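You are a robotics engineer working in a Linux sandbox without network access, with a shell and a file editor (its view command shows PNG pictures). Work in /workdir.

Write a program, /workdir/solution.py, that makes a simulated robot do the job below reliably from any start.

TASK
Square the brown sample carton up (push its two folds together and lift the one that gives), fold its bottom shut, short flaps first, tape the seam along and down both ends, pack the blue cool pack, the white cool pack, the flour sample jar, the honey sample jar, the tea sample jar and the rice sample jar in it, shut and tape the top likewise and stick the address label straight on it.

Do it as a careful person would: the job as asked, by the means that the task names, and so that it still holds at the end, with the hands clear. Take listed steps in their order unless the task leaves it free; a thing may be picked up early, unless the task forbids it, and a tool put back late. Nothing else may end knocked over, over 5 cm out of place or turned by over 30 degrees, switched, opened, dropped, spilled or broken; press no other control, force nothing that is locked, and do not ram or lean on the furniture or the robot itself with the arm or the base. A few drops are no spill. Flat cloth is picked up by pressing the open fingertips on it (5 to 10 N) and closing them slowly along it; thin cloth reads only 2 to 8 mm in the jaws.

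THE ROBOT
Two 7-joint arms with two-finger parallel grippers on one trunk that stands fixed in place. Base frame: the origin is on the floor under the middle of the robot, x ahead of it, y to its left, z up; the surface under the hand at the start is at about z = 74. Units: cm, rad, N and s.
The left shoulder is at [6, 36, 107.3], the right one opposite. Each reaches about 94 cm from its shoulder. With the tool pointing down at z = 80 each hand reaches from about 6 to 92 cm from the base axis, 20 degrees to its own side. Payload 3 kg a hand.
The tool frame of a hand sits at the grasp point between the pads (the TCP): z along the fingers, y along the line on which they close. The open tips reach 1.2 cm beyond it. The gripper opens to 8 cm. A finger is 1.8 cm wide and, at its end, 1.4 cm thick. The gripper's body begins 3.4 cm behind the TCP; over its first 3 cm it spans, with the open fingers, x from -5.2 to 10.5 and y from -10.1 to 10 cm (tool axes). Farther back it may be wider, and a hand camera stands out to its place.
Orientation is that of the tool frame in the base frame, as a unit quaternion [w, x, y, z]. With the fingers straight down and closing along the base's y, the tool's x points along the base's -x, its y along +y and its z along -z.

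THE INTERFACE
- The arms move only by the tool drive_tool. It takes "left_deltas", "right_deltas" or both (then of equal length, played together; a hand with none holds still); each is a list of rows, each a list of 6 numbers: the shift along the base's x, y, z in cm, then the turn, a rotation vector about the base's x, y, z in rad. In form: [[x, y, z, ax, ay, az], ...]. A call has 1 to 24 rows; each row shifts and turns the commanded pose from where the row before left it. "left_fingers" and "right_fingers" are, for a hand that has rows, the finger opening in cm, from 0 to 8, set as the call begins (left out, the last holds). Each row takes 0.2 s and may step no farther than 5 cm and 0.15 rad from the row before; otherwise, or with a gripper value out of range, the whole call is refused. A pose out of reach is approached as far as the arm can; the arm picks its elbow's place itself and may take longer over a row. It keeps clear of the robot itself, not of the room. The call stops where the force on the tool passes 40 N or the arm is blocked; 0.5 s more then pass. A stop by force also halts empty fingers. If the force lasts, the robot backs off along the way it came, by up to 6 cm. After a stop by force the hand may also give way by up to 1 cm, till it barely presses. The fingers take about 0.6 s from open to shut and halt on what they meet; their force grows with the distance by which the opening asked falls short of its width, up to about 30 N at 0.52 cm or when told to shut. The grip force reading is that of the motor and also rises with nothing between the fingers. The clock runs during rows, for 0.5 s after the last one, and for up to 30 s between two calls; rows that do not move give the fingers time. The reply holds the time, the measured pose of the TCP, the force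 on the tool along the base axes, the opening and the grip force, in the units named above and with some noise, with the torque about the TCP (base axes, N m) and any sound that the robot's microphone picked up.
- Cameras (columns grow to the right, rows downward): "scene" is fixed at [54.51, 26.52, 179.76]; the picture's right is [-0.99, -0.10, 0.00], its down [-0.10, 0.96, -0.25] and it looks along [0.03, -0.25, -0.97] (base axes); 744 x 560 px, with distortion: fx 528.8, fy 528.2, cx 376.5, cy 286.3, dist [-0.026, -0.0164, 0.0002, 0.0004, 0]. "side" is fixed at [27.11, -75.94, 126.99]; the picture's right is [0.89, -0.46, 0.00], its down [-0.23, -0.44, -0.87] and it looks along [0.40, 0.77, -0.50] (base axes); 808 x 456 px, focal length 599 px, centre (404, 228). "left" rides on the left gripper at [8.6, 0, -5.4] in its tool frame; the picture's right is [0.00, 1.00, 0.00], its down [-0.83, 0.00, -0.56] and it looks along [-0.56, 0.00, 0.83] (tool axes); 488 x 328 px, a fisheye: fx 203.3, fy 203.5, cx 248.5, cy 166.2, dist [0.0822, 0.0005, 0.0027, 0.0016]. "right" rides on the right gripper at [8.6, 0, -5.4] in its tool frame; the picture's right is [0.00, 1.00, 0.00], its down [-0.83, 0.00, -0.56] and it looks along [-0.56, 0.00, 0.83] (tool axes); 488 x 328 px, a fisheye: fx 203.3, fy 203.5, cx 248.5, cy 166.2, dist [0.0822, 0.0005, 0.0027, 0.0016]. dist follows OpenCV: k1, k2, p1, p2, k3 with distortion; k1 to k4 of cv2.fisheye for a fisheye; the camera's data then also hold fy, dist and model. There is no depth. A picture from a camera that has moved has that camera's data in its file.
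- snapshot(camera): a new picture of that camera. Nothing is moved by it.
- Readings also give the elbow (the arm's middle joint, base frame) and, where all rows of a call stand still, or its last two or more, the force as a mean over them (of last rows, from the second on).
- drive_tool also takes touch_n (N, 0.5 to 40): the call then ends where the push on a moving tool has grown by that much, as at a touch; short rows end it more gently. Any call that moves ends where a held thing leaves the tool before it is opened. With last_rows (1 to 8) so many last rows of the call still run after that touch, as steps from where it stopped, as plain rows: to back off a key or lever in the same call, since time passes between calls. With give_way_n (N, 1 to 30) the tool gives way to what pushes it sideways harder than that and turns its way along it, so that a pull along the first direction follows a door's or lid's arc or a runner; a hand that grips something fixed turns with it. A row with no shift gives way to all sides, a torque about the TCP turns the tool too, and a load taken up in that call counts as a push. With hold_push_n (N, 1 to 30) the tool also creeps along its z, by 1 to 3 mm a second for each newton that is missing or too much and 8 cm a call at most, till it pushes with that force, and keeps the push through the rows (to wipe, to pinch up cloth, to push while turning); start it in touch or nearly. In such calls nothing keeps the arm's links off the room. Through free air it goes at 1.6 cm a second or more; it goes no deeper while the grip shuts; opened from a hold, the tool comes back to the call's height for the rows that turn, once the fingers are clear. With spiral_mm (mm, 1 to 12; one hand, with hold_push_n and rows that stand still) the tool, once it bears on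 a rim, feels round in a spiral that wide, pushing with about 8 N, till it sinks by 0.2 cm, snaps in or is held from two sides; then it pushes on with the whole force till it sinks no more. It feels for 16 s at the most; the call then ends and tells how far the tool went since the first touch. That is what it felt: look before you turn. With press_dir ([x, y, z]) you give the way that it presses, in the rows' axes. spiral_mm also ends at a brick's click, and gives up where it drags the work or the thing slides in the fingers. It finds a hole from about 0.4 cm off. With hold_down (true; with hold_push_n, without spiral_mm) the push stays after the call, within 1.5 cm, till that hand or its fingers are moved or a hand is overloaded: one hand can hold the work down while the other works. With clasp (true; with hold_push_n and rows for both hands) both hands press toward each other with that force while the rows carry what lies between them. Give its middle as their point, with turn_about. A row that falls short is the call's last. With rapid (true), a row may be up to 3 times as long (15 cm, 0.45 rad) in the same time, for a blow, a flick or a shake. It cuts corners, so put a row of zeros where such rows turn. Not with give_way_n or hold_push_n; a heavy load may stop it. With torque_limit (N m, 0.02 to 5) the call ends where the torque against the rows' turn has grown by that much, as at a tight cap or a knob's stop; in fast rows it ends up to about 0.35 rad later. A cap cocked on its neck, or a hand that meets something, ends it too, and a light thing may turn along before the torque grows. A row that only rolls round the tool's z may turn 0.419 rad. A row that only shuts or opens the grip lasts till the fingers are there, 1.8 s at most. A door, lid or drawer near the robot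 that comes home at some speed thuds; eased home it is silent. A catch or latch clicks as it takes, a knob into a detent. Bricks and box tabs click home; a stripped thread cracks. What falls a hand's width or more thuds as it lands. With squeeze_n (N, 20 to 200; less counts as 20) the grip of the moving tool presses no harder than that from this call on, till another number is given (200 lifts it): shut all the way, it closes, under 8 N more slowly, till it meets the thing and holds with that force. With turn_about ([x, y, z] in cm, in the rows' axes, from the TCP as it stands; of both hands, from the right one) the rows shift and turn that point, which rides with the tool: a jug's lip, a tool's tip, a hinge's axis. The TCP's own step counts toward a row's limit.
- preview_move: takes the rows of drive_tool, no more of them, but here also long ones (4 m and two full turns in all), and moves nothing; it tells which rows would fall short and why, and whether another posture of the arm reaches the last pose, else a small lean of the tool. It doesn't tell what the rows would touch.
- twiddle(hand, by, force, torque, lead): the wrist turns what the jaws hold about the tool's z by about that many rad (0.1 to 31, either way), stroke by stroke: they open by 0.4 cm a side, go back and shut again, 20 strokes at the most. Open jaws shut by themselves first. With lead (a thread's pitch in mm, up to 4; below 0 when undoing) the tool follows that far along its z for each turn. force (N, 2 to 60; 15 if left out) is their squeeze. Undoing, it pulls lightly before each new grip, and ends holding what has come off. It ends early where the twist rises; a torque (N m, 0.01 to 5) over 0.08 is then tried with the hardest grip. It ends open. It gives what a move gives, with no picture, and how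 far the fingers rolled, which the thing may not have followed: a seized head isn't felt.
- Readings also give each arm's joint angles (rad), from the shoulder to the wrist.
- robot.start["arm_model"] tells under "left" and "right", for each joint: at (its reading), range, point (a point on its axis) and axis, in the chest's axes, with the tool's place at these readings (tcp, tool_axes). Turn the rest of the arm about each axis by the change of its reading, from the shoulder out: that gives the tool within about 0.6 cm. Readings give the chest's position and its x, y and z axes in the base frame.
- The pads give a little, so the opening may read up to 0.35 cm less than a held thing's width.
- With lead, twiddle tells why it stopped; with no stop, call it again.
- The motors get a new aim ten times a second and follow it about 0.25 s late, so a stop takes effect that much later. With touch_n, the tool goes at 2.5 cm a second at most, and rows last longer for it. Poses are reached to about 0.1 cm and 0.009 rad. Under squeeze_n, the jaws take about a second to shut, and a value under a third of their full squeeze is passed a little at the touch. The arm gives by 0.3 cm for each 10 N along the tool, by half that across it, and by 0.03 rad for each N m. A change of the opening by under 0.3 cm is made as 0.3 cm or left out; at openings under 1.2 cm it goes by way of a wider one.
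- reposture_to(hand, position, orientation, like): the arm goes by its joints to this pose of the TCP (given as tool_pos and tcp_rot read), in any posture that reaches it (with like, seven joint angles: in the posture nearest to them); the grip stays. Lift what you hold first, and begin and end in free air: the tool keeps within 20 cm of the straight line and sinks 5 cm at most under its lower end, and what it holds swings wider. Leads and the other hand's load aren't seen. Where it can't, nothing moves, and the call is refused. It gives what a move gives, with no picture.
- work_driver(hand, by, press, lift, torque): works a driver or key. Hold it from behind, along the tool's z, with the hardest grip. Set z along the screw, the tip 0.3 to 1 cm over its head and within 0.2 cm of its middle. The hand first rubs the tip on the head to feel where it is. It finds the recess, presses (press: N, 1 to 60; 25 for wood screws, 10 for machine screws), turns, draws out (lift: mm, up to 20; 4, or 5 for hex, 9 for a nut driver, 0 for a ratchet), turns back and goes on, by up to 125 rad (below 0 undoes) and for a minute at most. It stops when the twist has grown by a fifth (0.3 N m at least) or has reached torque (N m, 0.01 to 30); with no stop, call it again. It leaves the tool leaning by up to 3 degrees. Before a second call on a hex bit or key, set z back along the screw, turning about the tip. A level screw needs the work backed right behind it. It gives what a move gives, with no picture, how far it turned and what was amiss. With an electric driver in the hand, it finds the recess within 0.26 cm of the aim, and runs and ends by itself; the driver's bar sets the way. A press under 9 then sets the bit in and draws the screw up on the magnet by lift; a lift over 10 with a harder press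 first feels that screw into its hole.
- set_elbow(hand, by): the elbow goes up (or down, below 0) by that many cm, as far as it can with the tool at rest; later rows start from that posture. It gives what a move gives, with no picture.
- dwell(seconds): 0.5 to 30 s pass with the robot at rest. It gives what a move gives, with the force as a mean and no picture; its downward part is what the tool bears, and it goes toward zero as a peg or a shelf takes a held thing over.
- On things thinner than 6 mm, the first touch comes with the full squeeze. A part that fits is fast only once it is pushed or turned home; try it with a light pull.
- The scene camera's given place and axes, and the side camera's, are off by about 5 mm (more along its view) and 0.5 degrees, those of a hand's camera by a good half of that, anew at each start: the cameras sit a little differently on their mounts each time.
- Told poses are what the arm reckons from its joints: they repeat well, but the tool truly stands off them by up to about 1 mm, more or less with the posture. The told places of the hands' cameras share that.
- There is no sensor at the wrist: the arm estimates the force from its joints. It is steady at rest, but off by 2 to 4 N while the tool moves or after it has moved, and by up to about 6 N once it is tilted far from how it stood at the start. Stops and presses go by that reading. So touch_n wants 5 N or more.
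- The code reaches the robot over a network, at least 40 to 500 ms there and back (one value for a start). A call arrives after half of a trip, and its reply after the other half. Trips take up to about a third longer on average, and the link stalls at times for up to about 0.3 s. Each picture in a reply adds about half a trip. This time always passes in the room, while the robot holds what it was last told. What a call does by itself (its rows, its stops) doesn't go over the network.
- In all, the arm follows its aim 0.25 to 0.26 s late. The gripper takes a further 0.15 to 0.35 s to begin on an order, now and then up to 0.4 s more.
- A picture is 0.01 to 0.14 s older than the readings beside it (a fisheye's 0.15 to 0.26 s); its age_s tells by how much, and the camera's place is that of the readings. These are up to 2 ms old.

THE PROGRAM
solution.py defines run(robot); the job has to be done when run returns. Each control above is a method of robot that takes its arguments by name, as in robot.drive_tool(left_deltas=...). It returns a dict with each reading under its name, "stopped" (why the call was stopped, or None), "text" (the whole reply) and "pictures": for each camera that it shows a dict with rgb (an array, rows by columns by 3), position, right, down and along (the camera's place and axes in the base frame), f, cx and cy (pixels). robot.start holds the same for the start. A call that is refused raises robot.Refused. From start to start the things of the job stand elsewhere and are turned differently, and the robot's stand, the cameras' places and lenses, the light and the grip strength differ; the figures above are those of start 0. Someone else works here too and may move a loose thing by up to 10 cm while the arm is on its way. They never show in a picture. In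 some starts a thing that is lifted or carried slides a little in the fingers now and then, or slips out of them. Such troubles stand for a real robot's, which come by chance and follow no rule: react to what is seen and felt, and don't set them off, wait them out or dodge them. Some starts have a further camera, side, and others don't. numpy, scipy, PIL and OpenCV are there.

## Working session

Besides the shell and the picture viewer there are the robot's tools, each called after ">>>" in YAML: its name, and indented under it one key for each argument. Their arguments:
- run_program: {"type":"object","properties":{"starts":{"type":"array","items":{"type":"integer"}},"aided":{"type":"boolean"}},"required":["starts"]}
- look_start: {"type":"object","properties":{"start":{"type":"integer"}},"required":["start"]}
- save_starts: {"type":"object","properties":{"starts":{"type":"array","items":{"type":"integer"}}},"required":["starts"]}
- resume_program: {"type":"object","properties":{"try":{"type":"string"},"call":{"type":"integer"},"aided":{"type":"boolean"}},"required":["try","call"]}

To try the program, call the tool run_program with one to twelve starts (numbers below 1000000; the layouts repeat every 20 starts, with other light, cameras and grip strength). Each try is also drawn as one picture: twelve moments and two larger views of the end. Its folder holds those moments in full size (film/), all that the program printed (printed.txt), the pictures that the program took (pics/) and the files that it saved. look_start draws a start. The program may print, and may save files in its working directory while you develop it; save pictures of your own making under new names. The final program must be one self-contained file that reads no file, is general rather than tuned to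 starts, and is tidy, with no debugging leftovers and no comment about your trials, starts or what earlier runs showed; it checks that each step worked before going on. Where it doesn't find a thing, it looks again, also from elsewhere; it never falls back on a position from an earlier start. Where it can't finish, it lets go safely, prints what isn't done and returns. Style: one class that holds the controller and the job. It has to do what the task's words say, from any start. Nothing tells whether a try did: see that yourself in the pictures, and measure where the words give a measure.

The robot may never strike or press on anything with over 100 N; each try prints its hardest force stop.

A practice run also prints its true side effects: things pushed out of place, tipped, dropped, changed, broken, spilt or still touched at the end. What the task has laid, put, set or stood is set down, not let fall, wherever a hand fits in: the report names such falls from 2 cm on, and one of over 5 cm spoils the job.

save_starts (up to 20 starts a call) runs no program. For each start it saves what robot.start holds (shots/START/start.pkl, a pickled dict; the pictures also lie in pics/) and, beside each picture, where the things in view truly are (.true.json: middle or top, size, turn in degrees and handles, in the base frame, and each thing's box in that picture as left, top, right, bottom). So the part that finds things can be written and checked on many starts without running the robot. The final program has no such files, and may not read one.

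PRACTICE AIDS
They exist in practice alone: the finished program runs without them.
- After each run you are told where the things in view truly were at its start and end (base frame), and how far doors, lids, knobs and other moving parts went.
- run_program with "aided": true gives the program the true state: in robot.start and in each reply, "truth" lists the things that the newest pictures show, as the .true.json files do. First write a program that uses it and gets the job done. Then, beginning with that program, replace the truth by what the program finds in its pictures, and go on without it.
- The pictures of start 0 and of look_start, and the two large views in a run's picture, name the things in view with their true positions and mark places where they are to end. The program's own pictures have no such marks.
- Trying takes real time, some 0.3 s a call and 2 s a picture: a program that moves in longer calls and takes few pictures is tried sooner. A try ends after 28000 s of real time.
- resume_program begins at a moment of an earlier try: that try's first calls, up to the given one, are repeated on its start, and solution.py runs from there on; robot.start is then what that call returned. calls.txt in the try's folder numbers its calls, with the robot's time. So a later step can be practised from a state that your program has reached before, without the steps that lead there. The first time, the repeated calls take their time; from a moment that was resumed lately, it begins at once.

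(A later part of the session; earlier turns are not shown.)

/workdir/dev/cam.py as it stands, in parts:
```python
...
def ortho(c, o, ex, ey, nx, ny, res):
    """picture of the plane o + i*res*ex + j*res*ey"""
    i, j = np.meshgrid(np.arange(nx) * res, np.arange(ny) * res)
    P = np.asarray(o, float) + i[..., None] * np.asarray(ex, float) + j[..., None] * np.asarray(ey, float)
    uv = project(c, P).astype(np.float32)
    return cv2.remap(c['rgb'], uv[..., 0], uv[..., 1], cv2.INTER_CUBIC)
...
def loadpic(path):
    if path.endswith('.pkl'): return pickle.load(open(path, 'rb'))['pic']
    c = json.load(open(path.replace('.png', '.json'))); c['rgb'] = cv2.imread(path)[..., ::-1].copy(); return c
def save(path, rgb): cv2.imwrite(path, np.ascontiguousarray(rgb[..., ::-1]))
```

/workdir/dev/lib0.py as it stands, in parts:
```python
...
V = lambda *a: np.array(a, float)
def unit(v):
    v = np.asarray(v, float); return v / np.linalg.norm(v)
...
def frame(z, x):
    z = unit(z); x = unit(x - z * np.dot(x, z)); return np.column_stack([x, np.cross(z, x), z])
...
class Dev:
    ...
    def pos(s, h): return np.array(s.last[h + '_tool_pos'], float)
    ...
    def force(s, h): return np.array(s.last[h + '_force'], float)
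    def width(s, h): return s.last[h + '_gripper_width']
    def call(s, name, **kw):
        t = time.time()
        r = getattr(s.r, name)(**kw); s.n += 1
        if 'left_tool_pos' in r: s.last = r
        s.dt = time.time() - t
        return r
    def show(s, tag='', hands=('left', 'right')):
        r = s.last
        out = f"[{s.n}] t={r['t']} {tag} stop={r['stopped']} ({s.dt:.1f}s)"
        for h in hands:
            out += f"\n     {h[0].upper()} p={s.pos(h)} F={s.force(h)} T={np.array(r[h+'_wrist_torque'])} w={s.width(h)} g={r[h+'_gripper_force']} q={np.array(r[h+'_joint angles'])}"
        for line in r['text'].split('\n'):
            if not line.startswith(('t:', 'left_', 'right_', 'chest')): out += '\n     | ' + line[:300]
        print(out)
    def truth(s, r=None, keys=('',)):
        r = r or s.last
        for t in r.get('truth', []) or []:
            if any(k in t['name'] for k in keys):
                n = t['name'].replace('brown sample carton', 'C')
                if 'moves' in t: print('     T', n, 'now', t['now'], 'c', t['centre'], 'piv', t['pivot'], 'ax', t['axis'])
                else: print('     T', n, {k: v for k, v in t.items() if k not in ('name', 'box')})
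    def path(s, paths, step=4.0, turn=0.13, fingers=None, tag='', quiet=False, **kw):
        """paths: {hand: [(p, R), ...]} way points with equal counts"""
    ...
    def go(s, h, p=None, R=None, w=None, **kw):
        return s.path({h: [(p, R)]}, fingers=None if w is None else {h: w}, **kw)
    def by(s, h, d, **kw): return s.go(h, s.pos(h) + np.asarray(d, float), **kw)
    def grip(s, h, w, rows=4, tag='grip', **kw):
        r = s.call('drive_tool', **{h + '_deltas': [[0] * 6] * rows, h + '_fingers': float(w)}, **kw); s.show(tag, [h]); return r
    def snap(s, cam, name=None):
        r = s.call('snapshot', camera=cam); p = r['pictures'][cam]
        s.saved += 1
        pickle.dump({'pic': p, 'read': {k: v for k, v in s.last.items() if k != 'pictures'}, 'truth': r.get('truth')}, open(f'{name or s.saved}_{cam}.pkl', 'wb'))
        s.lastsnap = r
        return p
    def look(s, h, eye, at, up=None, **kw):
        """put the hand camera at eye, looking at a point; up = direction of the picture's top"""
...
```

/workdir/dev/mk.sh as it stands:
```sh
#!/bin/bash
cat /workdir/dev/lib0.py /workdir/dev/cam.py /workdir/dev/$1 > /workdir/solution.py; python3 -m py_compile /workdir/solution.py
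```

```bash
cd /workdir; ls -R runs/002_start2 | head -70; head -c 2500 runs/002_start2/printed.txt; cat runs/002_start2/calls.txt | head -8
```

```text
runs/002_start2:
calls.txt
film
film.png
g1_right.pkl
g2_right.pkl
g3_right.pkl
g4_right.pkl
g5_right.pkl
g6_scene.pkl
g7_side.pkl
pics
printed.txt
solution.py

runs/002_start2/film:
00_0s.png
01_6s.png
02_6s.png
03_13s.png
04_13s.png
05_20s.png
06_20s.png
07_27s.png
08_27s.png
09_27s.png
10_27s.png
11_28s.png

runs/002_start2/pics:
000_left.json
000_left.png
000_right.json
000_right.png
000_scene.json
000_scene.png
000_side.json
000_side.png
004_right.json
004_right.png
006_right.json
006_right.png
010_right.json
010_right.png
014_right.json
014_right.png
018_right.json
018_right.png
019_scene.json
019_scene.png
020_side.json
020_side.png
['Refused', 'start']
[1] t=2.9  stop=None (2.4s)
     R p=[ 55.05 -45.08 105.05] F=[ 1.3 -0.4 -0.1] T=[0.12 0.33 0.01] w=8.0 g=0.0 q=[ 0.19 -0.13 -0.36  2.26 -0.05  1.   -0.15]
     | right joints allow a turn about the tool's z of: [2.094, -3.491]
dict_keys(['stopped', 'text', 't', 'left_tool_pos', 'left_tcp_rot', 'left_force', 'left_wrist_torque', 'left_gripper_width', 'left_gripper_force', 'left_joint angles', 'left_elbow', 'right_tool_pos', 'right_tcp_rot', 'right_force', 'right_wrist_torque', 'right_gripper_width', 'right_gripper_force', 'right_joint angles', 'right_elbow', "right joints allow a turn about the tool's z of", 'chest position', 'chest axes', 'truth', 'pictures']) []
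t: 2.9
left_tool_pos: [51.2, 35.19, 102.96]
left_tcp_rot: [0.001, 0.0, 1.0, 0.0]
left_force: [0.7, 2.4, -1.2]
left_wrist_torque: [-0.36, -0.08, -0.03]
left_gripper_width: 8.0
left_gripper_force: 0.0
left_joint angles: [0.017, -0.236, 0.002, 2.445, 0.0, 0.929, 0.017]
left_elbow: [6.69, 35.99, 139.99]
right_tool_pos: [55.05, -45.08, 105.05]
right_tcp_rot: [-0.001, -0.001, 1.0, 0.002]
right_force: [1.3, -0.4, -0.1]
right_wrist_torque: [0.12, 0.33, 0.01]
right_gripper_width: 8.0
right_gripper_force: 0.0
right_joint angles: [0.188, -0.127, -0.363, 2.264, -0.051, 1.0, -0.147]
right_elbow: [10.09, -38.21, 139.62]
right joints allow a turn about the tool's z of: [2.094, -3.491]
chest position: [-0.01, 0.01, 107.28]
chest axes: [[1.0, 0.0, 0.0001], [0.0, 1.0, -0.0002], [-0.0001, 0.0002, 1.0]]
[2] t=5.5 top stop=None (1.7s)
     R p=[ 68.78 -54.91  91.08] F=[1.8 0.4 1.4] T=[-0.15  0.25  0.15] w=8.0 g=0.1 q=[-0.02  0.89 -0.38  1.15  0.13  1.64 -0.36]
     | right joints allow a turn about the tool's z of: [2.618, -3.491]
     T red tape gun {'centre': [64.2, -54.4, 76.9], 'size': [30.7, 12.5, 5.8], 'yaw': -5.0, 'tilt': 0, 'foot_top_z': [74.0, 79.8], 'handles': [[54.8, -55.4, 76.9]]}
[4] t=8.0 top near stop=None (1.4s)
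     R p=[ 74.17 -56.57  85.62] F=[ 2.1 -0.2  0.9] T=[-0.12  0.31  0.3 ] w=8.0 g=0.0 q=[-0.18  1.32 -0.3   0.46  0.16  1.81 -0.31]
     | right hand out of reach, approached as far as the arm can: row 3 (row 3: the arm is stretched; short by 1.8 cm and 0.017 rad)
     | right joints allow a turn about the tool's z of: [2.443, -3.316]
[6] t=9.3 up stop=None (1.0s)
     R p=[ 74.12 -56.57  85.97] F=[2.5 1.3 0.8] T=[-0.31  0.25  0.22] w=8.0 g=0.0 q=[-0.18  1.32 -0.3   0.46  0.15  1.82 -0.31]
     | right hand out of reach, approached as far as the arm can: row 1 (row 1: the a1 2.9 s drive_tool
2 5.5 s drive_tool
3 5.7 s snapshot
4 8.0 s drive_tool
5 8.3 s snapshot
6 9.3 s drive_tool
7 12.7 s drive_tool
8 12.9 s snapshot
```

```bash
cd /workdir/dev; python3 -c "
from cam import *
R='../runs/002_start2/'
ims=[cv2.resize(loadpic(R+f'g{i}_right.pkl')['rgb'],None,fx=1.8,fy=1.8,interpolation=cv2.INTER_CUBIC) for i in (1,2,3,4)]
save('../v/a.png',np.vstack([np.hstack(ims[:2]),np.hstack(ims[2:])]))
"
```

```text
(no output)
```

View /workdir/v/a.png

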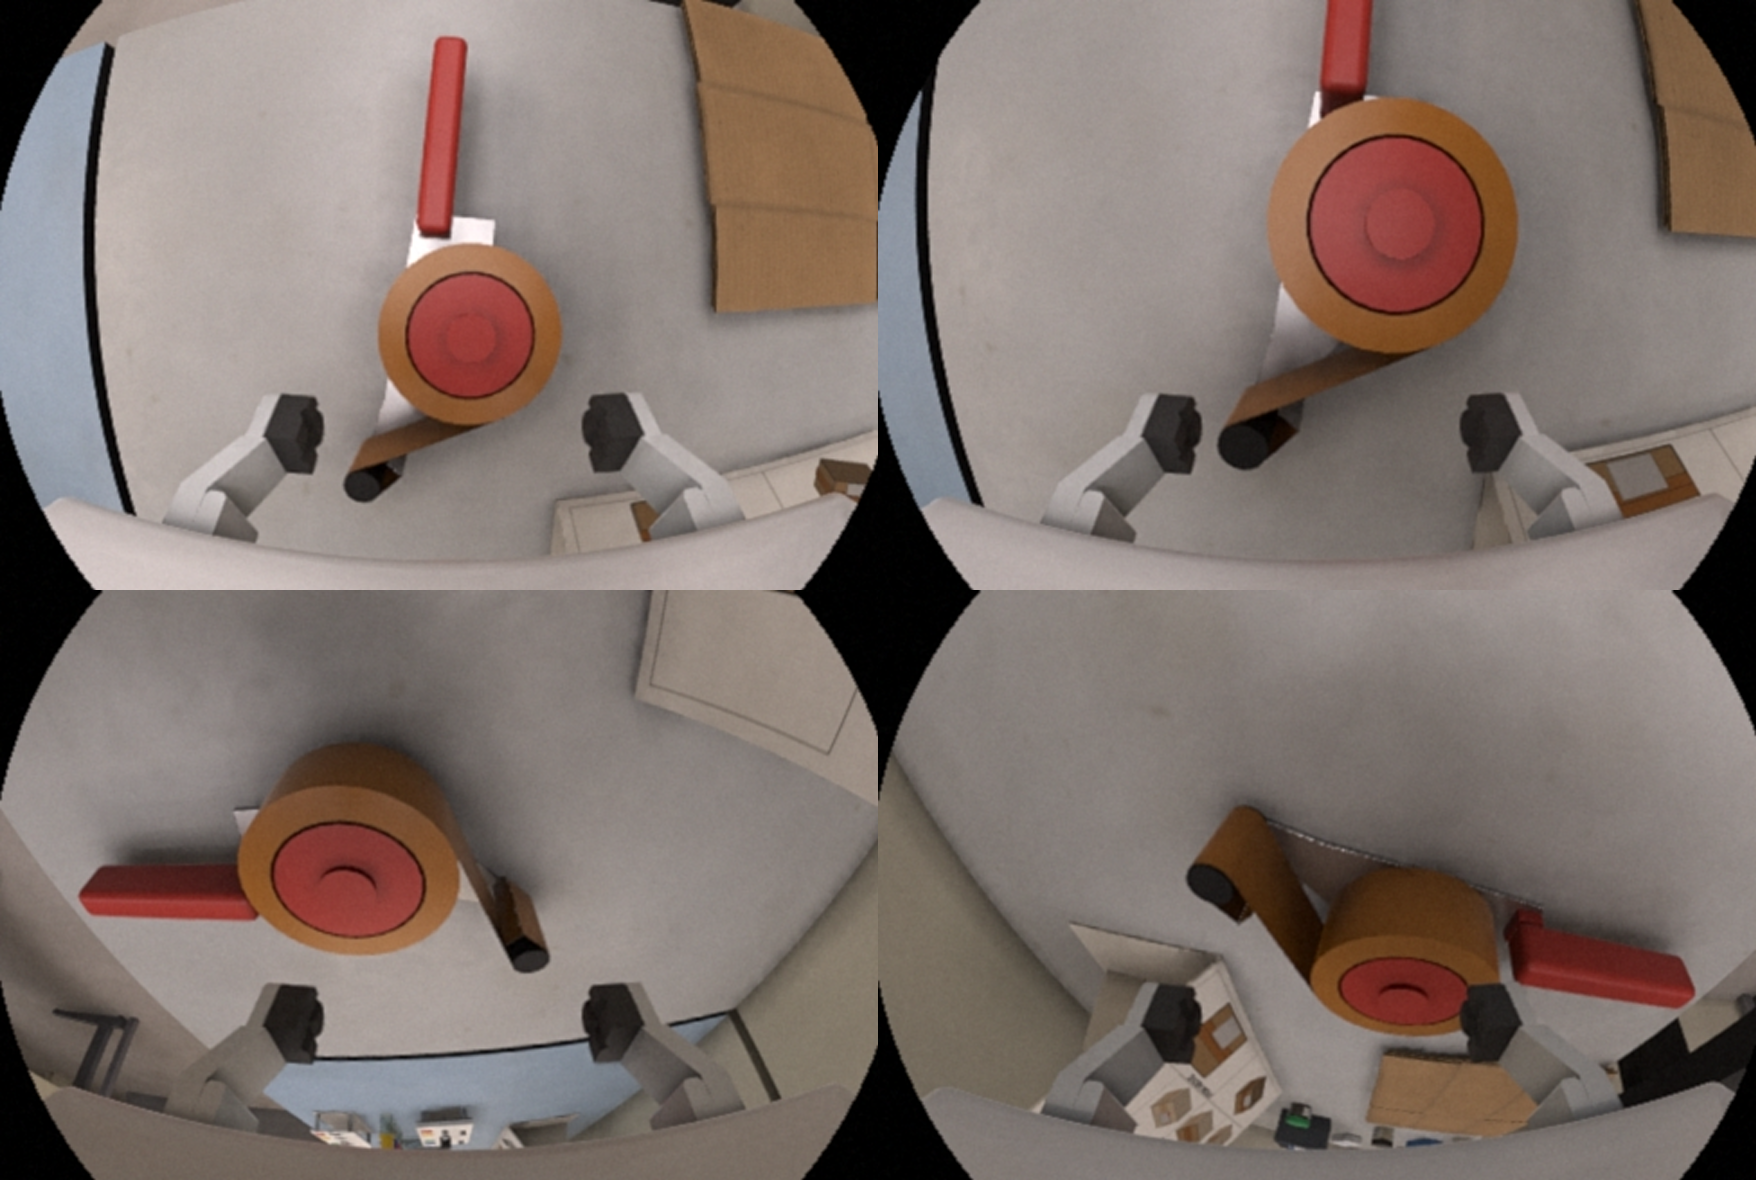

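```bash
cd /workdir/dev; python3 -c "
from cam import *
R='../runs/002_start2/'
c=[None]+[loadpic(R+f'g{i}_right.pkl') for i in (1,2,3,4,5)]
def crop(c,x,y,r=50): return cv2.resize(c['rgb'][y-r:y+r,x-r:x+r],(500,500),interpolation=cv2.INTER_CUBIC)
g=lambda a:(255*(a/255.)**0.6).astype(np.uint8)
top=np.hstack([g(crop(c[2],215,230)),g(crop(c[3],285,180)),g(crop(c[4],205,160))])
o=ortho(c[1],[46,-46,79.4],[1,0,0],[0,-1,0],750,400,.05)
o2=ortho(c[2],[46,-46,79.4],[1,0,0],[0,-1,0],750,400,.05)
for im in (o,o2):
  for i in range(0,750,40): im[::4,i]=(0,255,0)
  for i in range(0,400,40): im[i,::4]=(0,255,0)
save('../v/a.png',np.vstack([top,np.hstack([o,o2])]))
"
```

```text
(no output)
```

View /workdir/v/a.png

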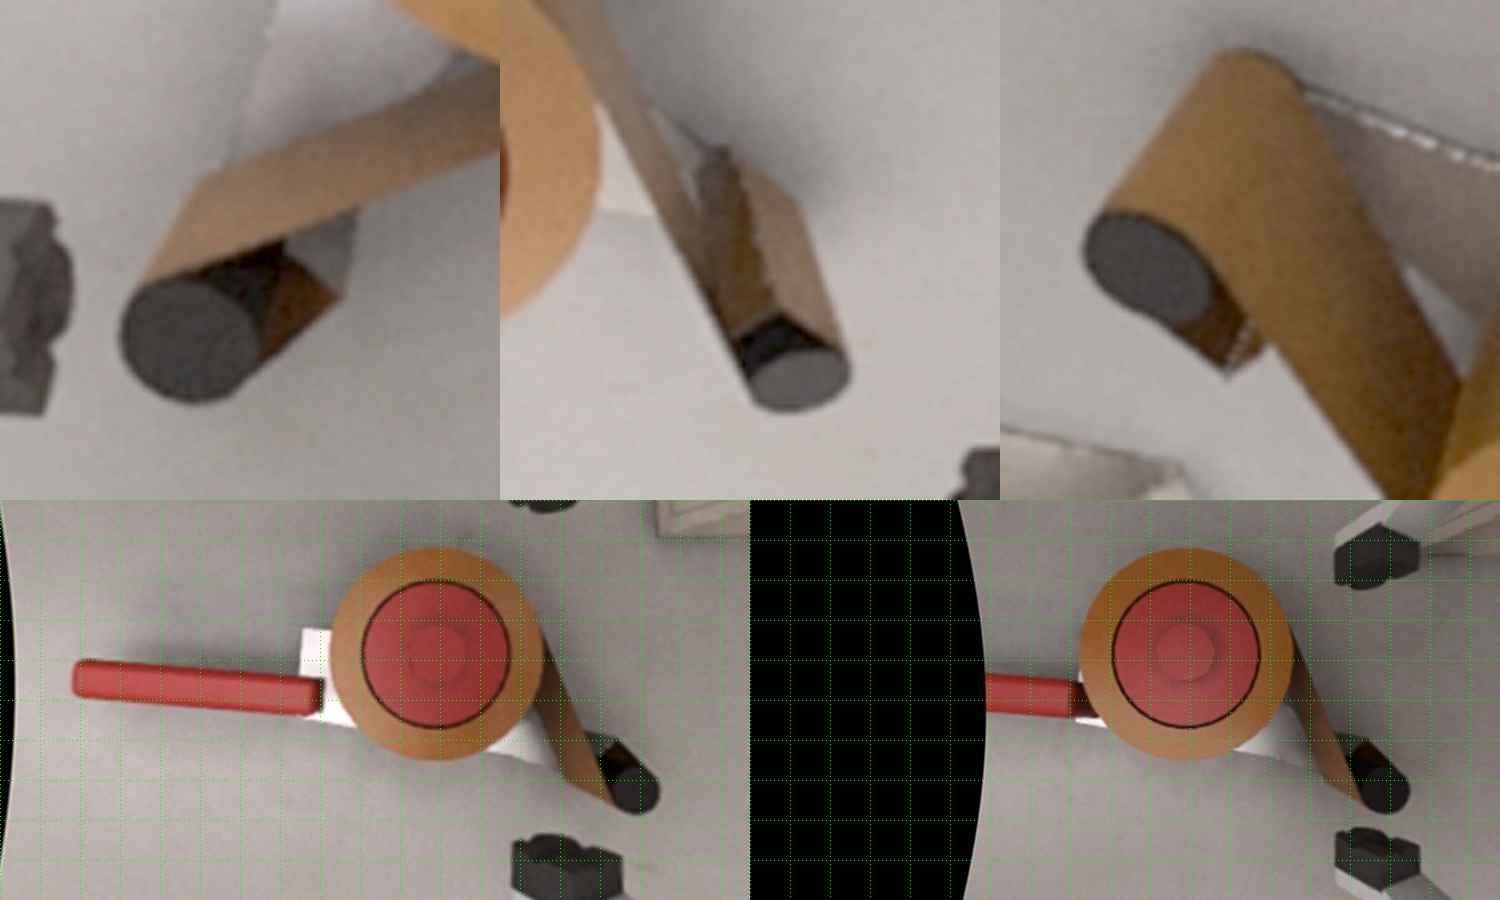

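```bash
cd /workdir/dev && cat > e2.py <<'EOF'
def run(robot):
    s = Dev(robot)
    c = robot.start['pictures']['side']
    C = np.array(c['position']); al = np.array(c['along']); print(C, al)
    h = unit(V(al[0], al[1], 0))
    p = C + h * 48; p[2] = 102
    print(p)
    # tool z tilted so that the camera looks square on it
    v = unit(p + V(0,0,4) - C); side = unit(np.cross(v, Z)); dn = np.cross(v, side)
    if dn[2] > 0: dn = -dn
    s.go('right', p, frame(dn, side), quiet=True); s.snap('side', 'h1')
    s.go('right', p, frame(dn, -v), quiet=True); s.snap('side', 'h2')
    s.grip('right', 0); s.snap('side', 'h3')
    s.go('right', p, frame(dn, -side), quiet=True); s.snap('side', 'h4')
    s.go('right', V(50,-15,105), frame(Y, Z), w=8)
    s.look('left', V(50,12,105), V(50,-15,105), up=Z); s.snap('left','h5')
    s.go('right', V(50,-5,105), frame(Y, Z), w=0); s.snap('left','h6')
EOF
./mk.sh e2.py; sed -i "s/if not line.startswith(('t:', 'left_', 'right_', 'chest'))/if not line.startswith(('t:', 'left_', 'right_', 'chest', 'left joints allow', 'right joints allow'))/" lib0.py; ./mk.sh e2.py
```

```text
(no output)
```

>>> run_program:
  starts: [9]

```text
start 9: the program ran to its end; ended at 24 s after 13 calls; force stops 0; side effects: none; picture: runs/003_start9/film.png
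truly, at the start (base frame, cm): brown sample carton middle [59.0, -8.5, 74.2], turned -90.0 degrees; blue cool pack middle [45.9, 35.7, 75.2], turned -120.0 degrees; brown sample carton inside top [54.5, -8.5, 82.8], turned -90.0 degrees; white cool pack middle [57.3, 36.7, 75.2], turned -44.0 degrees; flour sample jar middle [48.5, 10.0, 76.0], turned -102.0 degrees; honey sample jar middle [44.9, 18.2, 76.0], turned 13.0 degrees; tea sample jar middle [57.0, 10.0, 76.0], turned -75.0 degrees; rice sample jar middle [44.9, 26.5, 76.0], turned 106.0 degrees; address label middle [72.0, 16.5, 81.5], turned -90.0 degrees; brown sample carton left bottom flap middle [50.0, -5.0, 74.9], turned to 0.0 degrees (shut 90.0, open 0.0); brown sample carton front bottom flap middle [49.6, -8.5, 74.2], turned to 0.0 degrees (shut 90.0, open 0.0); brown sample carton left wall middle [59.0, -5.0, 74.9], turned to 2.0 degrees (shut 90.0, open 0.0); brown sample carton back bottom flap middle [49.6, -25.5, 75.2], turned to 0.0 degrees (shut 90.0, open 0.0); brown sample carton left top flap middle [68.0, -5.0, 74.9], turned to 0.0 degrees (shut 90.0, open 0.0); brown sample carton back wall middle [59.0, -25.5, 75.2], turned to 178.0 degrees (shut 90.0, open 0.0); brown sample carton front top flap middle [68.4, -8.5, 74.2], turned to 0.0 degrees (shut 90.0, open 0.0)
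truly, at the end (base frame, cm): blue cool pack middle [45.9, 35.7, 75.2], turned -120.0 degrees; white cool pack middle [57.3, 36.7, 75.2], turned -44.0 degrees; flour sample jar middle [48.5, 10.0, 76.0], turned -102.0 degrees; honey sample jar middle [44.9, 18.2, 76.0], turned 13.0 degrees; tea sample jar middle [57.0, 10.0, 76.0], turned -75.0 degrees; rice sample jar middle [44.9, 26.5, 76.0], turned 106.0 degrees; address label middle [72.0, 16.5, 81.5], turned -90.0 degrees; brown sample carton left bottom flap middle [50.0, -5.0, 74.9], turned to 0.0 degrees (shut 90.0, open 0.0); brown sample carton left wall middle [59.0, -5.0, 74.9], turned to 2.0 degrees (shut 90.0, open 0.0); brown sample carton front bottom flap middle [49.6, -8.5, 74.2], turned to 0.0 degrees (shut 90.0, open 0.0); brown sample carton left top flap middle [68.0, -5.0, 74.9], turned to 0.0 degrees (shut 90.0, open 0.0); brown sample carton front top flap middle [68.4, -8.5, 74.2], turned to 0.0 degrees (shut 90.0, open 0.0); brown sample carton back bottom flap middle [49.6, -25.5, 75.2], turned to 0.0 degrees (shut 90.0, open 0.0); label feeder middle [74.6, 16.5, 77.7], turned -90.0 degrees; brown sample carton back wall middle [59.0, -25.5, 75.2], turned to 178.0 degrees (shut 90.0, open 0.0); brown sample carton right bottom flap middle [50.0, -29.0, 74.5], turned to -0.0 degrees (shut 90.0, open 0.0)
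truly, parts that move: brown sample carton left bottom flap turns from 90 (shut) to 0 (open) degrees: 0 at the start, 0 to 0 on the way, 0 at the end; brown sample carton front bottom flap turns from 90 (shut) to 0 (open) degrees: 0 at the start, 0 to 0 on the way, 0 at the end; brown sample carton left wall turns from 90 (shut) to 0 (open) degrees: 2 at the start, 2 to 2 on the way, 2 at the end; brown sample carton back bottom flap turns from 90 (shut) to 0 (open) degrees: 0 at the start, 0 to 0 on the way, 0 at the end; brown sample carton left top flap turns from 90 (shut) to 0 (open) degrees: 0 at the start, 0 to 0 on the way, 0 at the end; brown sample carton back wall turns from 90 (shut) to 0 (open) degrees: 178 at the start, 178 to 178 on the way, 178 at the end; brown sample carton front top flap turns from 90 (shut) to 0 (open) degrees: 0 at the start, 0 to 0 on the way, 0 at the end; brown sample carton right bottom flap turns from 90 (shut) to 0 (open) degrees: -0 at the start, -0 to -0 on the way, -0 at the end
[ 13.89 -76.36 130.24] [ 0.45  0.75 -0.48]
[ 38.65 -35.24 102.  ]
[5] t=10.4 grip stop=None (1.6s)
     R p=[ 38.74 -35.24 102.06] F=[ 1.4 -1.8 -0.1] T=[ 0.2   0.33 -0.28] w=0.0 g=25.0 q=[ 0.2  -0.43  0.01  2.63 -0.35  1.29 -0.67]
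[9] t=17.4  stop=None (3.0s)
     R p=[ 49.97 -14.97 104.96] F=[-1.2 -0.6 -0.1] T=[ 0.01  0.12 -0.33] w=7.99 g=0.1 q=[-0.01  0.05  0.02  2.47  1.58  1.57  0.61]
[10] t=21.8  stop=None (3.1s)
     L p=[ 49.96   2.7  100.95] F=[ 0.4 -1.5  2.7] T=[-0.14 -0.39 -0.27] w=7.99 g=0.1 q=[0.06 0.54 0.21 2.29 1.94 1.96 0.3 ]
[12] t=23.6  stop=None (1.3s)
     R p=[ 50.02  -5.05 105.01] F=[-0.6 -1.6 -0.7] T=[ 0.13  0.09 -0.24] w=0.0 g=25.7 q=[0.11 0.09 0.14 2.42 1.77 1.42 0.62]
```

```bash
cd /workdir/dev; cat > vw.py <<'EOF'
from cam import *
from scipy.spatial.transform import Rotation as Rot
import glob
def pose(d,h):
    r=d['read']; w,x,y,z=r[h+'_tcp_rot']; return np.array(r[h+'_tool_pos']),Rot.from_quat([x,y,z,w]).as_matrix()
def grid(im,step,ox=0,oy=0):
    im=im.copy()
    for i in range(ox%step,im.shape[1],step): im[::5,i]=(0,255,0)
    for i in range(oy%step,im.shape[0],step): im[i,::5]=(0,255,0)
    if ox<im.shape[1]: im[::2,ox]=(255,0,0)
    if oy<im.shape[0]: im[oy,::2]=(255,0,0)
    return im
def last(n=-1): return sorted(glob.glob('/workdir/runs/*'))[n]+'/'
def L(name,run=None): return pickle.load(open(glob.glob((run or last())+name+'*.pkl')[0],'rb'))
EOF
python3 -c "
from vw import *
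out=[]
for n,ax in (('h1',0),('h4',0),('h2',1),('h3',1)):
    d=L(n); p,R=pose(d,'right'); e=R[:,ax]; z=R[:,2]
    out.append(grid(ortho(d['pic'],p-14*e-15*z,e,z,700,450,.04),50,350,375))
save('../v/a.png',np.vstack([np.hstack(out[:2]),np.hstack(out[2:])]))
"
```

```text
(no output)
```

View /workdir/v/a.png

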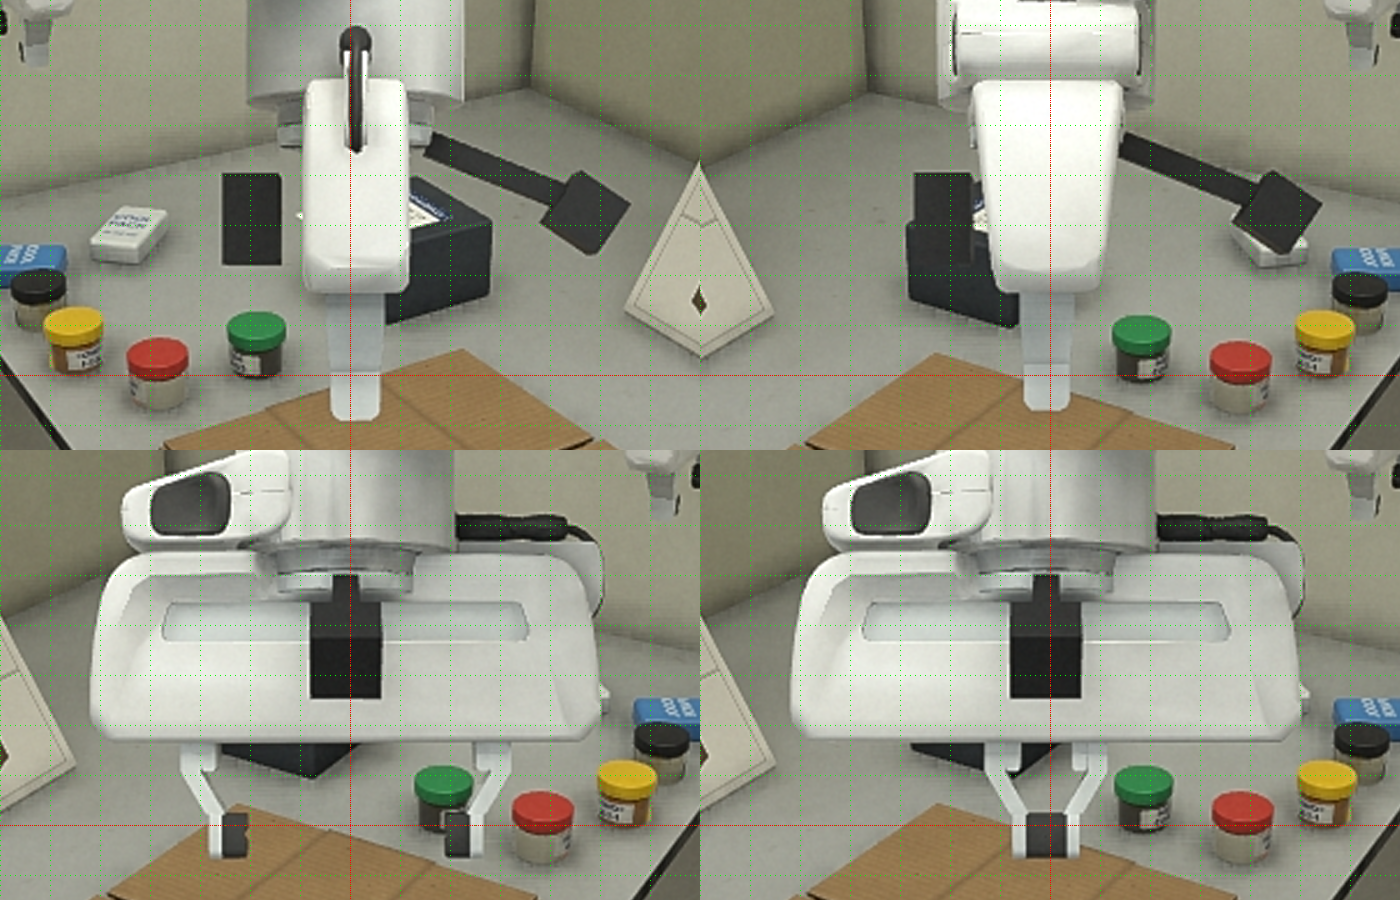

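```bash
cd /workdir/dev && cat >> lib0.py <<'EOF'
    def ang(s, r=None):
        r = r or s.last; o = []
        for t in r.get('truth', []) or []:
            n = t['name'].replace('brown sample carton', '').strip()
            if 'moves' in t: o.append(''.join(w[0] if w != 'back' else 'K' for w in n.split()) + f"={t['now']:.0f}")
            elif n == '': o.append(f"C{t['centre']} y{t['yaw']} t{t['tilt']} z{t['foot_top_z']}")
        print('     A', ' '.join(sorted(o)))
EOF
cat > e3.py <<'EOF'
def run(robot):
    s = Dev(robot)
    RL = frame(-Z, Y); RR = frame(-Z, Y)
    s.path({'left': [(V(58,5.2,90), RL)], 'right': [(V(59,-39.6,90), RR)]}, fingers={'left': 0, 'right': 0})
    s.path({'left': [(V(58,5.2,75.5), RL)], 'right': [(V(59,-39.6,75.5), RR)]}, step=2.5)
    s.snap('side'); s.snap('scene'); s.ang()
    s.go('left', V(58,4.6,75.45), RL)
    s.go('right', V(59,-37.5,75.45), RR, step=.2, touch_n=7, tag='touch'); s.show(); s.ang()
    y0 = s.pos('right')[1]
    def P(a): 
        a = np.radians(a); return V(59, y0 + 17 * (1 - np.cos(a)) + 0.1, 75.45 + 17 * np.sin(a) * 0.95)
    for a0, a1 in ((0, 8), (8, 20), (20, 45), (45, 70), (70, 90)):
        s.path({'right': [(P(a), RR) for a in np.linspace(a0, a1, 9)[1:]]}, tag=f'arc{a1}'); s.ang()
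        print('     LF', s.force('left'))
        if a1 in (20, 45, 90): s.snap('side'); s.ang(s.lastsnap)
    s.by('right', V(0,-8,0), step=1); s.ang()
    s.call('dwell', seconds=3); s.ang(); s.snap('side'); s.ang(s.lastsnap)
EOF
./mk.sh e3.py; python3 -c "import mujoco" ; pip list 2>/dev/null | head -40
```

```text
(no output)
```

>>> run_program:
  starts: [9]
  aided: true

```text
start 9: the program ran to its end; ended at 25 s after 17 calls; force stops 1, the hardest at 40 N; side effects: none; picture: runs/004_start9/film.png
truly, at the start (base frame, cm): brown sample carton middle [59.0, -8.5, 74.2], turned -90.0 degrees; blue cool pack middle [45.9, 35.7, 75.2], turned -120.0 degrees; brown sample carton inside top [54.5, -8.5, 82.8], turned -90.0 degrees; white cool pack middle [57.3, 36.7, 75.2], turned -44.0 degrees; flour sample jar middle [48.5, 10.0, 76.0], turned -102.0 degrees; honey sample jar middle [44.9, 18.2, 76.0], turned 13.0 degrees; tea sample jar middle [57.0, 10.0, 76.0], turned -75.0 degrees; rice sample jar middle [44.9, 26.5, 76.0], turned 106.0 degrees; address label middle [72.0, 16.5, 81.5], turned -90.0 degrees; brown sample carton left bottom flap middle [50.0, -5.0, 74.9], turned to 0.0 degrees (shut 90.0, open 0.0); brown sample carton front bottom flap middle [49.6, -8.5, 74.2], turned to 0.0 degrees (shut 90.0, open 0.0); brown sample carton left wall middle [59.0, -5.0, 74.9], turned to 2.0 degrees (shut 90.0, open 0.0); brown sample carton back bottom flap middle [49.6, -25.5, 75.2], turned to 0.0 degrees (shut 90.0, open 0.0); brown sample carton left top flap middle [68.0, -5.0, 74.9], turned to 0.0 degrees (shut 90.0, open 0.0); brown sample carton back wall middle [59.0, -25.5, 75.2], turned to 178.0 degrees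 (shut 90.0, open 0.0); brown sample carton front top flap middle [68.4, -8.5, 74.2], turned to 0.0 degrees (shut 90.0, open 0.0)
truly, at the end (base frame, cm): brown sample carton middle [59.0, -7.9, 74.2], turned -90.0 degrees; blue cool pack middle [45.9, 35.7, 75.2], turned -120.0 degrees; brown sample carton inside top [54.6, -7.9, 82.8], turned -90.0 degrees; white cool pack middle [57.3, 36.7, 75.2], turned -44.0 degrees; flour sample jar middle [48.5, 10.0, 76.0], turned -102.0 degrees; honey sample jar middle [44.9, 18.2, 76.0], turned 13.0 degrees; tea sample jar middle [57.0, 10.0, 76.0], turned -75.0 degrees; rice sample jar middle [44.9, 26.5, 76.0], turned 106.0 degrees; address label middle [72.0, 16.5, 81.5], turned -90.0 degrees; brown sample carton left wall middle [59.0, -4.4, 74.9], turned to 2.0 degrees (shut 90.0, open 0.0); brown sample carton left bottom flap middle [50.0, -4.4, 74.9], turned to 0.0 degrees (shut 90.0, open 0.0); brown sample carton left top flap middle [68.0, -4.4, 74.9], turned to 0.0 degrees (shut 90.0, open 0.0); brown sample carton front bottom flap middle [49.7, -7.9, 74.2], turned to 0.0 degrees (shut 90.0, open 0.0); brown sample carton front top flap middle [68.4, -7.9, 74.2], turned to -0.0 degrees (shut 90.0, open 0.0); brown sample carton back wall middle [59.1, -24.9, 75.2], turned to 178.0 degrees (shut 90.0, open 0.0); brown sample carton right wall middle [59.1, -28.4, 74.5], turned to 2.0 degrees (shut 90.0, open 0.0)
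truly, parts that move: brown sample carton left bottom flap turns from 90 (shut) to 0 (open) degrees: 0 at the start, 0 to 0 on the way, 0 at the end; brown sample carton front bottom flap turns from 90 (shut) to 0 (open) degrees: 0 at the start, 0 to 0 on the way, 0 at the end; brown sample carton left wall turns from 90 (shut) to 0 (open) degrees: 2 at the start, 2 to 2 on the way, 2 at the end; brown sample carton back bottom flap turns from 90 (shut) to 0 (open) degrees: 0 at the start, 0 to 0 on the way, 0 at the end; brown sample carton left top flap turns from 90 (shut) to 0 (open) degrees: 0 at the start, 0 to 0 on the way, 0 at the end; brown sample carton back wall turns from 90 (shut) to 0 (open) degrees: 178 at the start, 178 to 178 on the way, 178 at the end; brown sample carton front top flap turns from 90 (shut) to 0 (open) degrees: 0 at the start, 0 to 0 on the way, -0 at the end; brown sample carton right wall turns from 90 (shut) to 0 (open) degrees: 2 at the start, 2 to 2 on the way, 2 at the end
 F=[ 0.2 -2.1 -0.5] T=[ 0.35  0.03 -0.07] w=0.0 g=25.4 q=[ 0.12  0.55 -0.13  2.24  0.18  0.36  1.41]
     | stops so far: 1, the hardest at 40 N
     | stopped in row 5 (left hand): the force on the tool passed its limit at 40 N (the readings are from after the stop); the commanded pose is now the measured one
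     A C[59.0, -7.9, 74.2] y-90.0 t0 z[74.0, 74.3] Kw=178 fbf=0 lbf=0 ltf=0 lw=2 rbf=-0
     LF [-0.5 -0.8  2.5]
[8] t=12.5 arc20 stop=None (2.6s)
     R p=[ 58.99 -36.73  80.97] F=[ 0.3 -0.7  0.3] T=[ 0.27  0.1  -0.17] w=0.0 g=25.2 q=[ 0.16  0.42 -0.16  2.28  0.15  0.44  1.45]
     | stops so far: 1, the hardest at 40 N
     A C[59.0, -7.9, 74.2] y-90.0 t0 z[74.0, 74.4] Kw=178 fbf=0 lbf=0 ltf=0 lw=2 rbf=-0
     LF [-1.4 -0.3  2.9]
     A C[59.0, -7.9, 74.2] y-90.0 t0 z[74.0, 74.4] Kw=178 lbf=0 ltf=0 lw=2 rbf=-0 rtf=-0 rw=2
[10] t=14.7 arc45 stop=None (1.7s)
     R p=[ 58.97 -32.69  86.84] F=[ 1.1 -1.8 -1.2] T=[ 0.21  0.06 -0.24] w=0.0 g=25.8 q=[ 0.25  0.28 -0.18  2.29  0.09  0.57  1.56]
     | stops so far: 1, the hardest at 40 N
     A C[59.0, -7.9, 74.2] y-90.0 t0 z[74.0, 74.4] Kw=178 fbf=0 lbf=0 ltf=0 lw=2 rbf=-0 rw=2
     LF [-1.4 -0.3  2.8]
     A C[59.0, -7.9, 74.2] y-90.0 t0 z[74.0, 74.4] Kw=178 fbf=0 lbf=0 ltf=0 lw=2 rbf=-0 rw=2
[12] t=17.0 arc70 stop=None (1.9s)
     R p=[ 59.   -26.54  90.61] F=[ 0.1 -1.3 -1.3] T=[ 0.23 -0.08 -0.09] w=0.0 g=25.1 q=[ 0.34  0.22 -0.16  2.26  0.04  0.66  1.72]
     | stops so far: 1, the hardest at 40 N
     A C[59.0, -7.9, 74.2] y-90.0 t0 z[74.0, 74.4] Kw=178 fbf=0 ftf=-0 lbf=0 ltf=0 lw=2 rw=2
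     LF [-1.1  0.   2.7]
[13] t=19.1 arc90 stop=None (2.1s)
     R p=[ 59.05 -20.66  91.66] F=[ 1.2 -1.  -1.5] T=[ 0.24  0.07 -0.02] w=0.0 g=25.5 q=[ 0.4   0.23 -0.12  2.21  0.04  0.71  1.83]
     | stops so far: 1, the hardest at 40 N
     A C[59.0, -7.9, 74.2] y-90.0 t0 z[74.0, 74.4] Kw=178 fbf=0 ftf=-0 lbf=0 ltf=0 lw=2 rw=2
     LF [-0.9  0.3  2.3]
     A C[59.0, -7.9, 74.2] y-90.0 t0 z[74.0, 74.4] Kw=178 fbf=0 ftf=-0 lbf=0 ltf=0 lw=2 rw=2
[15] t=21.4  stop=None (2.1s)
     R p=[ 59.03 -28.74  91.66] F=[ 1.9 -0.8 -0.3] T=[ 0.25  0.11 -0.21] w=0.0 g=25.8 q=[ 0.31  0.19 -0.17  2.27  0.05  0.69  1.67]
     | stops so far: 1, the hardest at 40 N
     A C[59.0, -7.9, 74.2] y-90.0 t0 z[74.0, 74.4] Kw=178 fbf=0 ftf=-0 lbf=0 ltf=0 lw=2 rw=2
     A C[59.0, -7.9, 74.2] y-90.0 t0 z[74.0, 74.4] Kw=178 fbf=0 ftf=-0 lbf=0 ltf=0 lw=2 rw=2
     A C[59.0, -7.9, 74.2] y-90.0 t0 z[74.0, 74.4] Kw=178 fbf=0 ftf=-0 lbf=0 ltf=0 lw=2 rw=2
```

```bash
cd /workdir; sed -n 6,26p runs/004_start9/printed.txt | cut -c1-220; cd dev; python3 -c "
from vw import *
a=L('1_side')['pic']['rgb']; save('../v/a.png',cv2.resize(a[130:456,150:650],None,fx=2,fy=2,interpolation=cv2.INTER_CUBIC))"
```

```text
     R p=[ 59.08 -39.62  75.51] F=[ 1.1 -1.6  1. ] T=[ 0.43  0.04 -0.22] w=0.0 g=24.9 q=[ 0.07  0.57 -0.11  2.24  0.19  0.34  1.37]
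     A C[59.0, -8.5, 74.2] y-90.0 t0 z[74.0, 74.3] Kw=178 lbf=0 lw=2 rbf=-0 rtf=-0 rw=2
[5] t=5.9  stop=None (0.7s)
     L p=[58.    4.6  75.48] F=[-0.3  0.2  1.6] T=[ 0.03  0.04 -0.02] w=0.0 g=25.7 q=[ 0.35  0.71  0.18  1.95 -0.25  0.5  -0.86]
[6] t=8.9 touch stop=stopped in row 11 (right hand): the force on the tool changed by as much as was asked; the commanded pose now lies on the row's line, as far along as the tool got (3.9s)
     R p=[ 58.96 -37.8   75.41] F=[ 0.8 -2.1  0. ] T=[ 0.35  0.01 -0.13] w=0.0 g=25.7 q=[ 0.1   0.56 -0.11  2.24  0.19  0.34  1.4 ]
     | stopped in row 11 (right hand): the force on the tool changed by as much as was asked; the commanded pose now lies on the row's line, as far along as the tool got
[6] t=8.9  stop=stopped in row 11 (right hand): the force on the tool changed by as much as was asked; the commanded pose now lies on the row's line, as far along as the tool got (3.9s)
     L p=[58.05  4.92 75.47] F=[-1.4 -0.9  2.1] T=[ 0.21 -0.18 -0.07] w=0.0 g=25.7 q=[ 0.35  0.71  0.18  1.96 -0.25  0.5  -0.86]
     R p=[ 58.96 -37.8   75.41] F=[ 0.8 -2.1  0. ] T=[ 0.35  0.01 -0.13] w=0.0 g=25.7 q=[ 0.1   0.56 -0.11  2.24  0.19  0.34  1.4 ]
     | stopped in row 11 (right hand): the force on the tool changed by as much as was asked; the commanded pose now lies on the row's line, as far along as the tool got
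     A C[59.1, -7.9, 74.2] y-90.0 t0 z[74.0, 74.3] Kw=178 fbf=0 lbf=0 ltf=0 lw=2 rbf=-0
[7] t=10.3 arc8 stop=stopped in row 5 (left hand): the force on the tool passed its limit at 40 N (the readings are from after the stop); the commanded pose is now the measured one (2.6s)
     R p=[ 59.07 -37.74  76.29] F=[ 0.2 -2.1 -0.5] T=[ 0.35  0.03 -0.07] w=0.0 g=25.4 q=[ 0.12  0.55 -0.13  2.24  0.18  0.36  1.41]
     | stops so far: 1, the hardest at 40 N
     | stopped in row 5 (left hand): the force on the tool passed its limit at 40 N (the readings are from after the stop); the commanded pose is now the measured one
     A C[59.0, -7.9, 74.2] y-90.0 t0 z[74.0, 74.3] Kw=178 fbf=0 lbf=0 ltf=0 lw=2 rbf=-0
     LF [-0.5 -0.8  2.5]
[8] t=12.5 arc20 stop=None (2.6s)
     R p=[ 58.99 -36.73  80.97] F=[ 0.3 -0.7  0.3] T=[ 0.27  0.1  -0.17] w=0.0 g=25.2 q=[ 0.16  0.42 -0.16  2.28  0.15  0.44  1.45]
     | stops so far: 1, the hardest at 40 N
```

View /workdir/v/a.png

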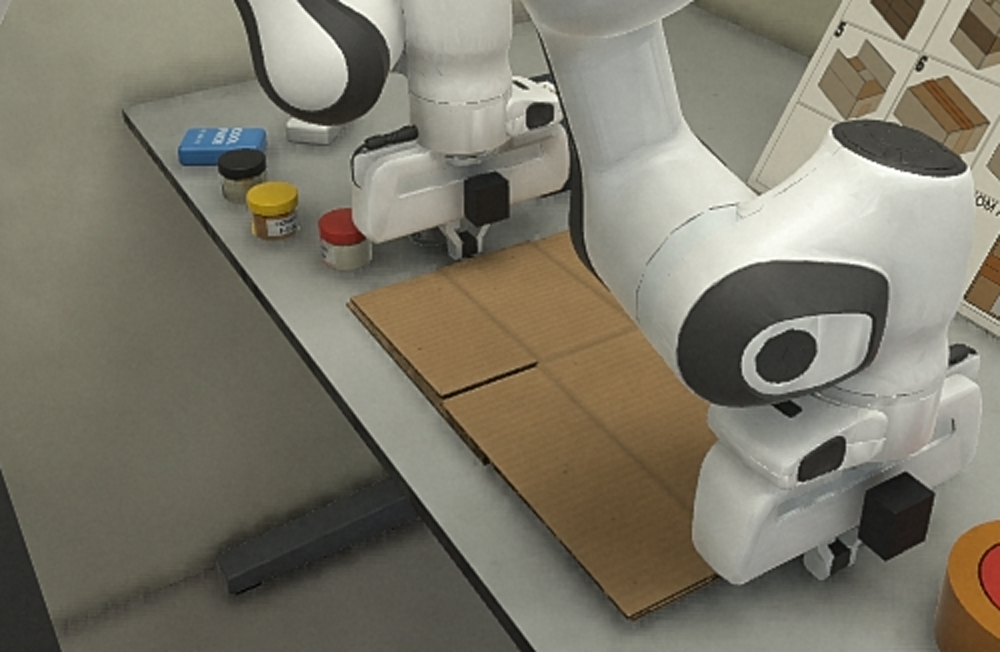

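```bash
cd /workdir/dev && cat > hdr.py <<'EOF'
_LOG = open('log.txt', 'w')
def print(*a, **k):
    _LOG.write(' '.join(str(x) for x in a) + '\n'); _LOG.flush()
EOF
cat > mk.sh <<'EOF'
#!/bin/bash
cd /workdir/dev; cat hdr.py cam.py lib0.py "$@" > /workdir/solution.py; python3 -m py_compile /workdir/solution.py
EOF
cat > lg <<'EOF'
#!/bin/bash
d=$(ls -d /workdir/runs/*/ | tail -${2:-1} | head -1); echo $d; cat $d/log.txt | cut -c1-${1:-200}; tail -5 $d/printed.txt
EOF
chmod +x lg
python3 - <<'EOF'
s=open('lib0.py').read()
a=s.index("    def show("); b=s.index("    def truth(")
s=s[:a]+'''    def show(s, tag='', hands=('left', 'right'), q=False):
        r = s.last
        out = f"[{s.n}] {r['t']:.0f}s {tag}"
        for h in hands:
            out += f" {h[0].upper()}{s.pos(h).round(2).tolist()} F{s.force(h).round(0).astype(int).tolist()} w{s.width(h):.2f}"
            if q: out += f" q{np.array(r[h+'_joint angles']).round(1).tolist()}"
        out += ' ' + s.angs()
        for line in r['text'].split('\\n'):
            if line and not line.startswith(('t:', 'left_', 'right_', 'chest', 'left joints allow', 'right joints allow', 'stops so far')): out += '\\n     | ' + line[:150]
        print(out.replace(', ', ','))
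'''+s[b:]
a=s.index("    def ang(")
s=s[:a]+'''    keys = None
    def angs(s, r=None):
        r = r or s.last; o = []
        for t in r.get('truth', []) or []:
            n = t['name'].replace('brown sample carton', '').strip()
            if 'moves' in t:
                k = ''.join(w[0] if w != 'back' else 'k' for w in n.split()[:2])
                if s.keys is None or k in s.keys: o.append(k + f"={t['now']:.0f}")
            elif n == '': o.append(f"C{t['centre']}y{t['yaw']:.0f}t{t['tilt']}")
        return ' '.join(sorted(o))
    def rows(s, tag='', **kw):
        kw = {k: (np.array([list(r) + [0] * (6 - len(r)) for r in v], float).tolist() if k.endswith('deltas') else v) for k, v in kw.items()}
        r = s.call('drive_tool', **kw); s.show(tag); return r
'''
open('lib0.py','w').write(s)
EOF
cat > e3.py <<'EOF'
def run(robot):
    s = Dev(robot); s.keys = ('lw','rw')
    RL = frame(-Z, Y); RR = frame(-Z, Y)
    s.path({'left': [(V(59,5.2,90), RL)], 'right': [(V(59,-39.6,90), RR)]}, fingers={'left': 0, 'right': 0})
    s.path({'left': [(V(59,5.2,75.5), RL)], 'right': [(V(59,-39.6,75.5), RR)]}, step=2.5)
    s.snap('side')
    s.path({'left': [(V(59,4.5,75.3), RL)], 'right': [(V(59,-38.7,75.3), RR)]}, step=2.5)
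    for i in range(8):
        r = s.rows(right_deltas=[[0,.1,0],[0,0,0]])
        if abs(s.force('left')[1]) > 15 or r['stopped']: break
    for i in range(10):
        s.rows(right_deltas=[[0,.01*i,.3],[0,0,0]])
    s.snap('side')
EOF
./mk.sh e3.py
```

```text
(no output)
```

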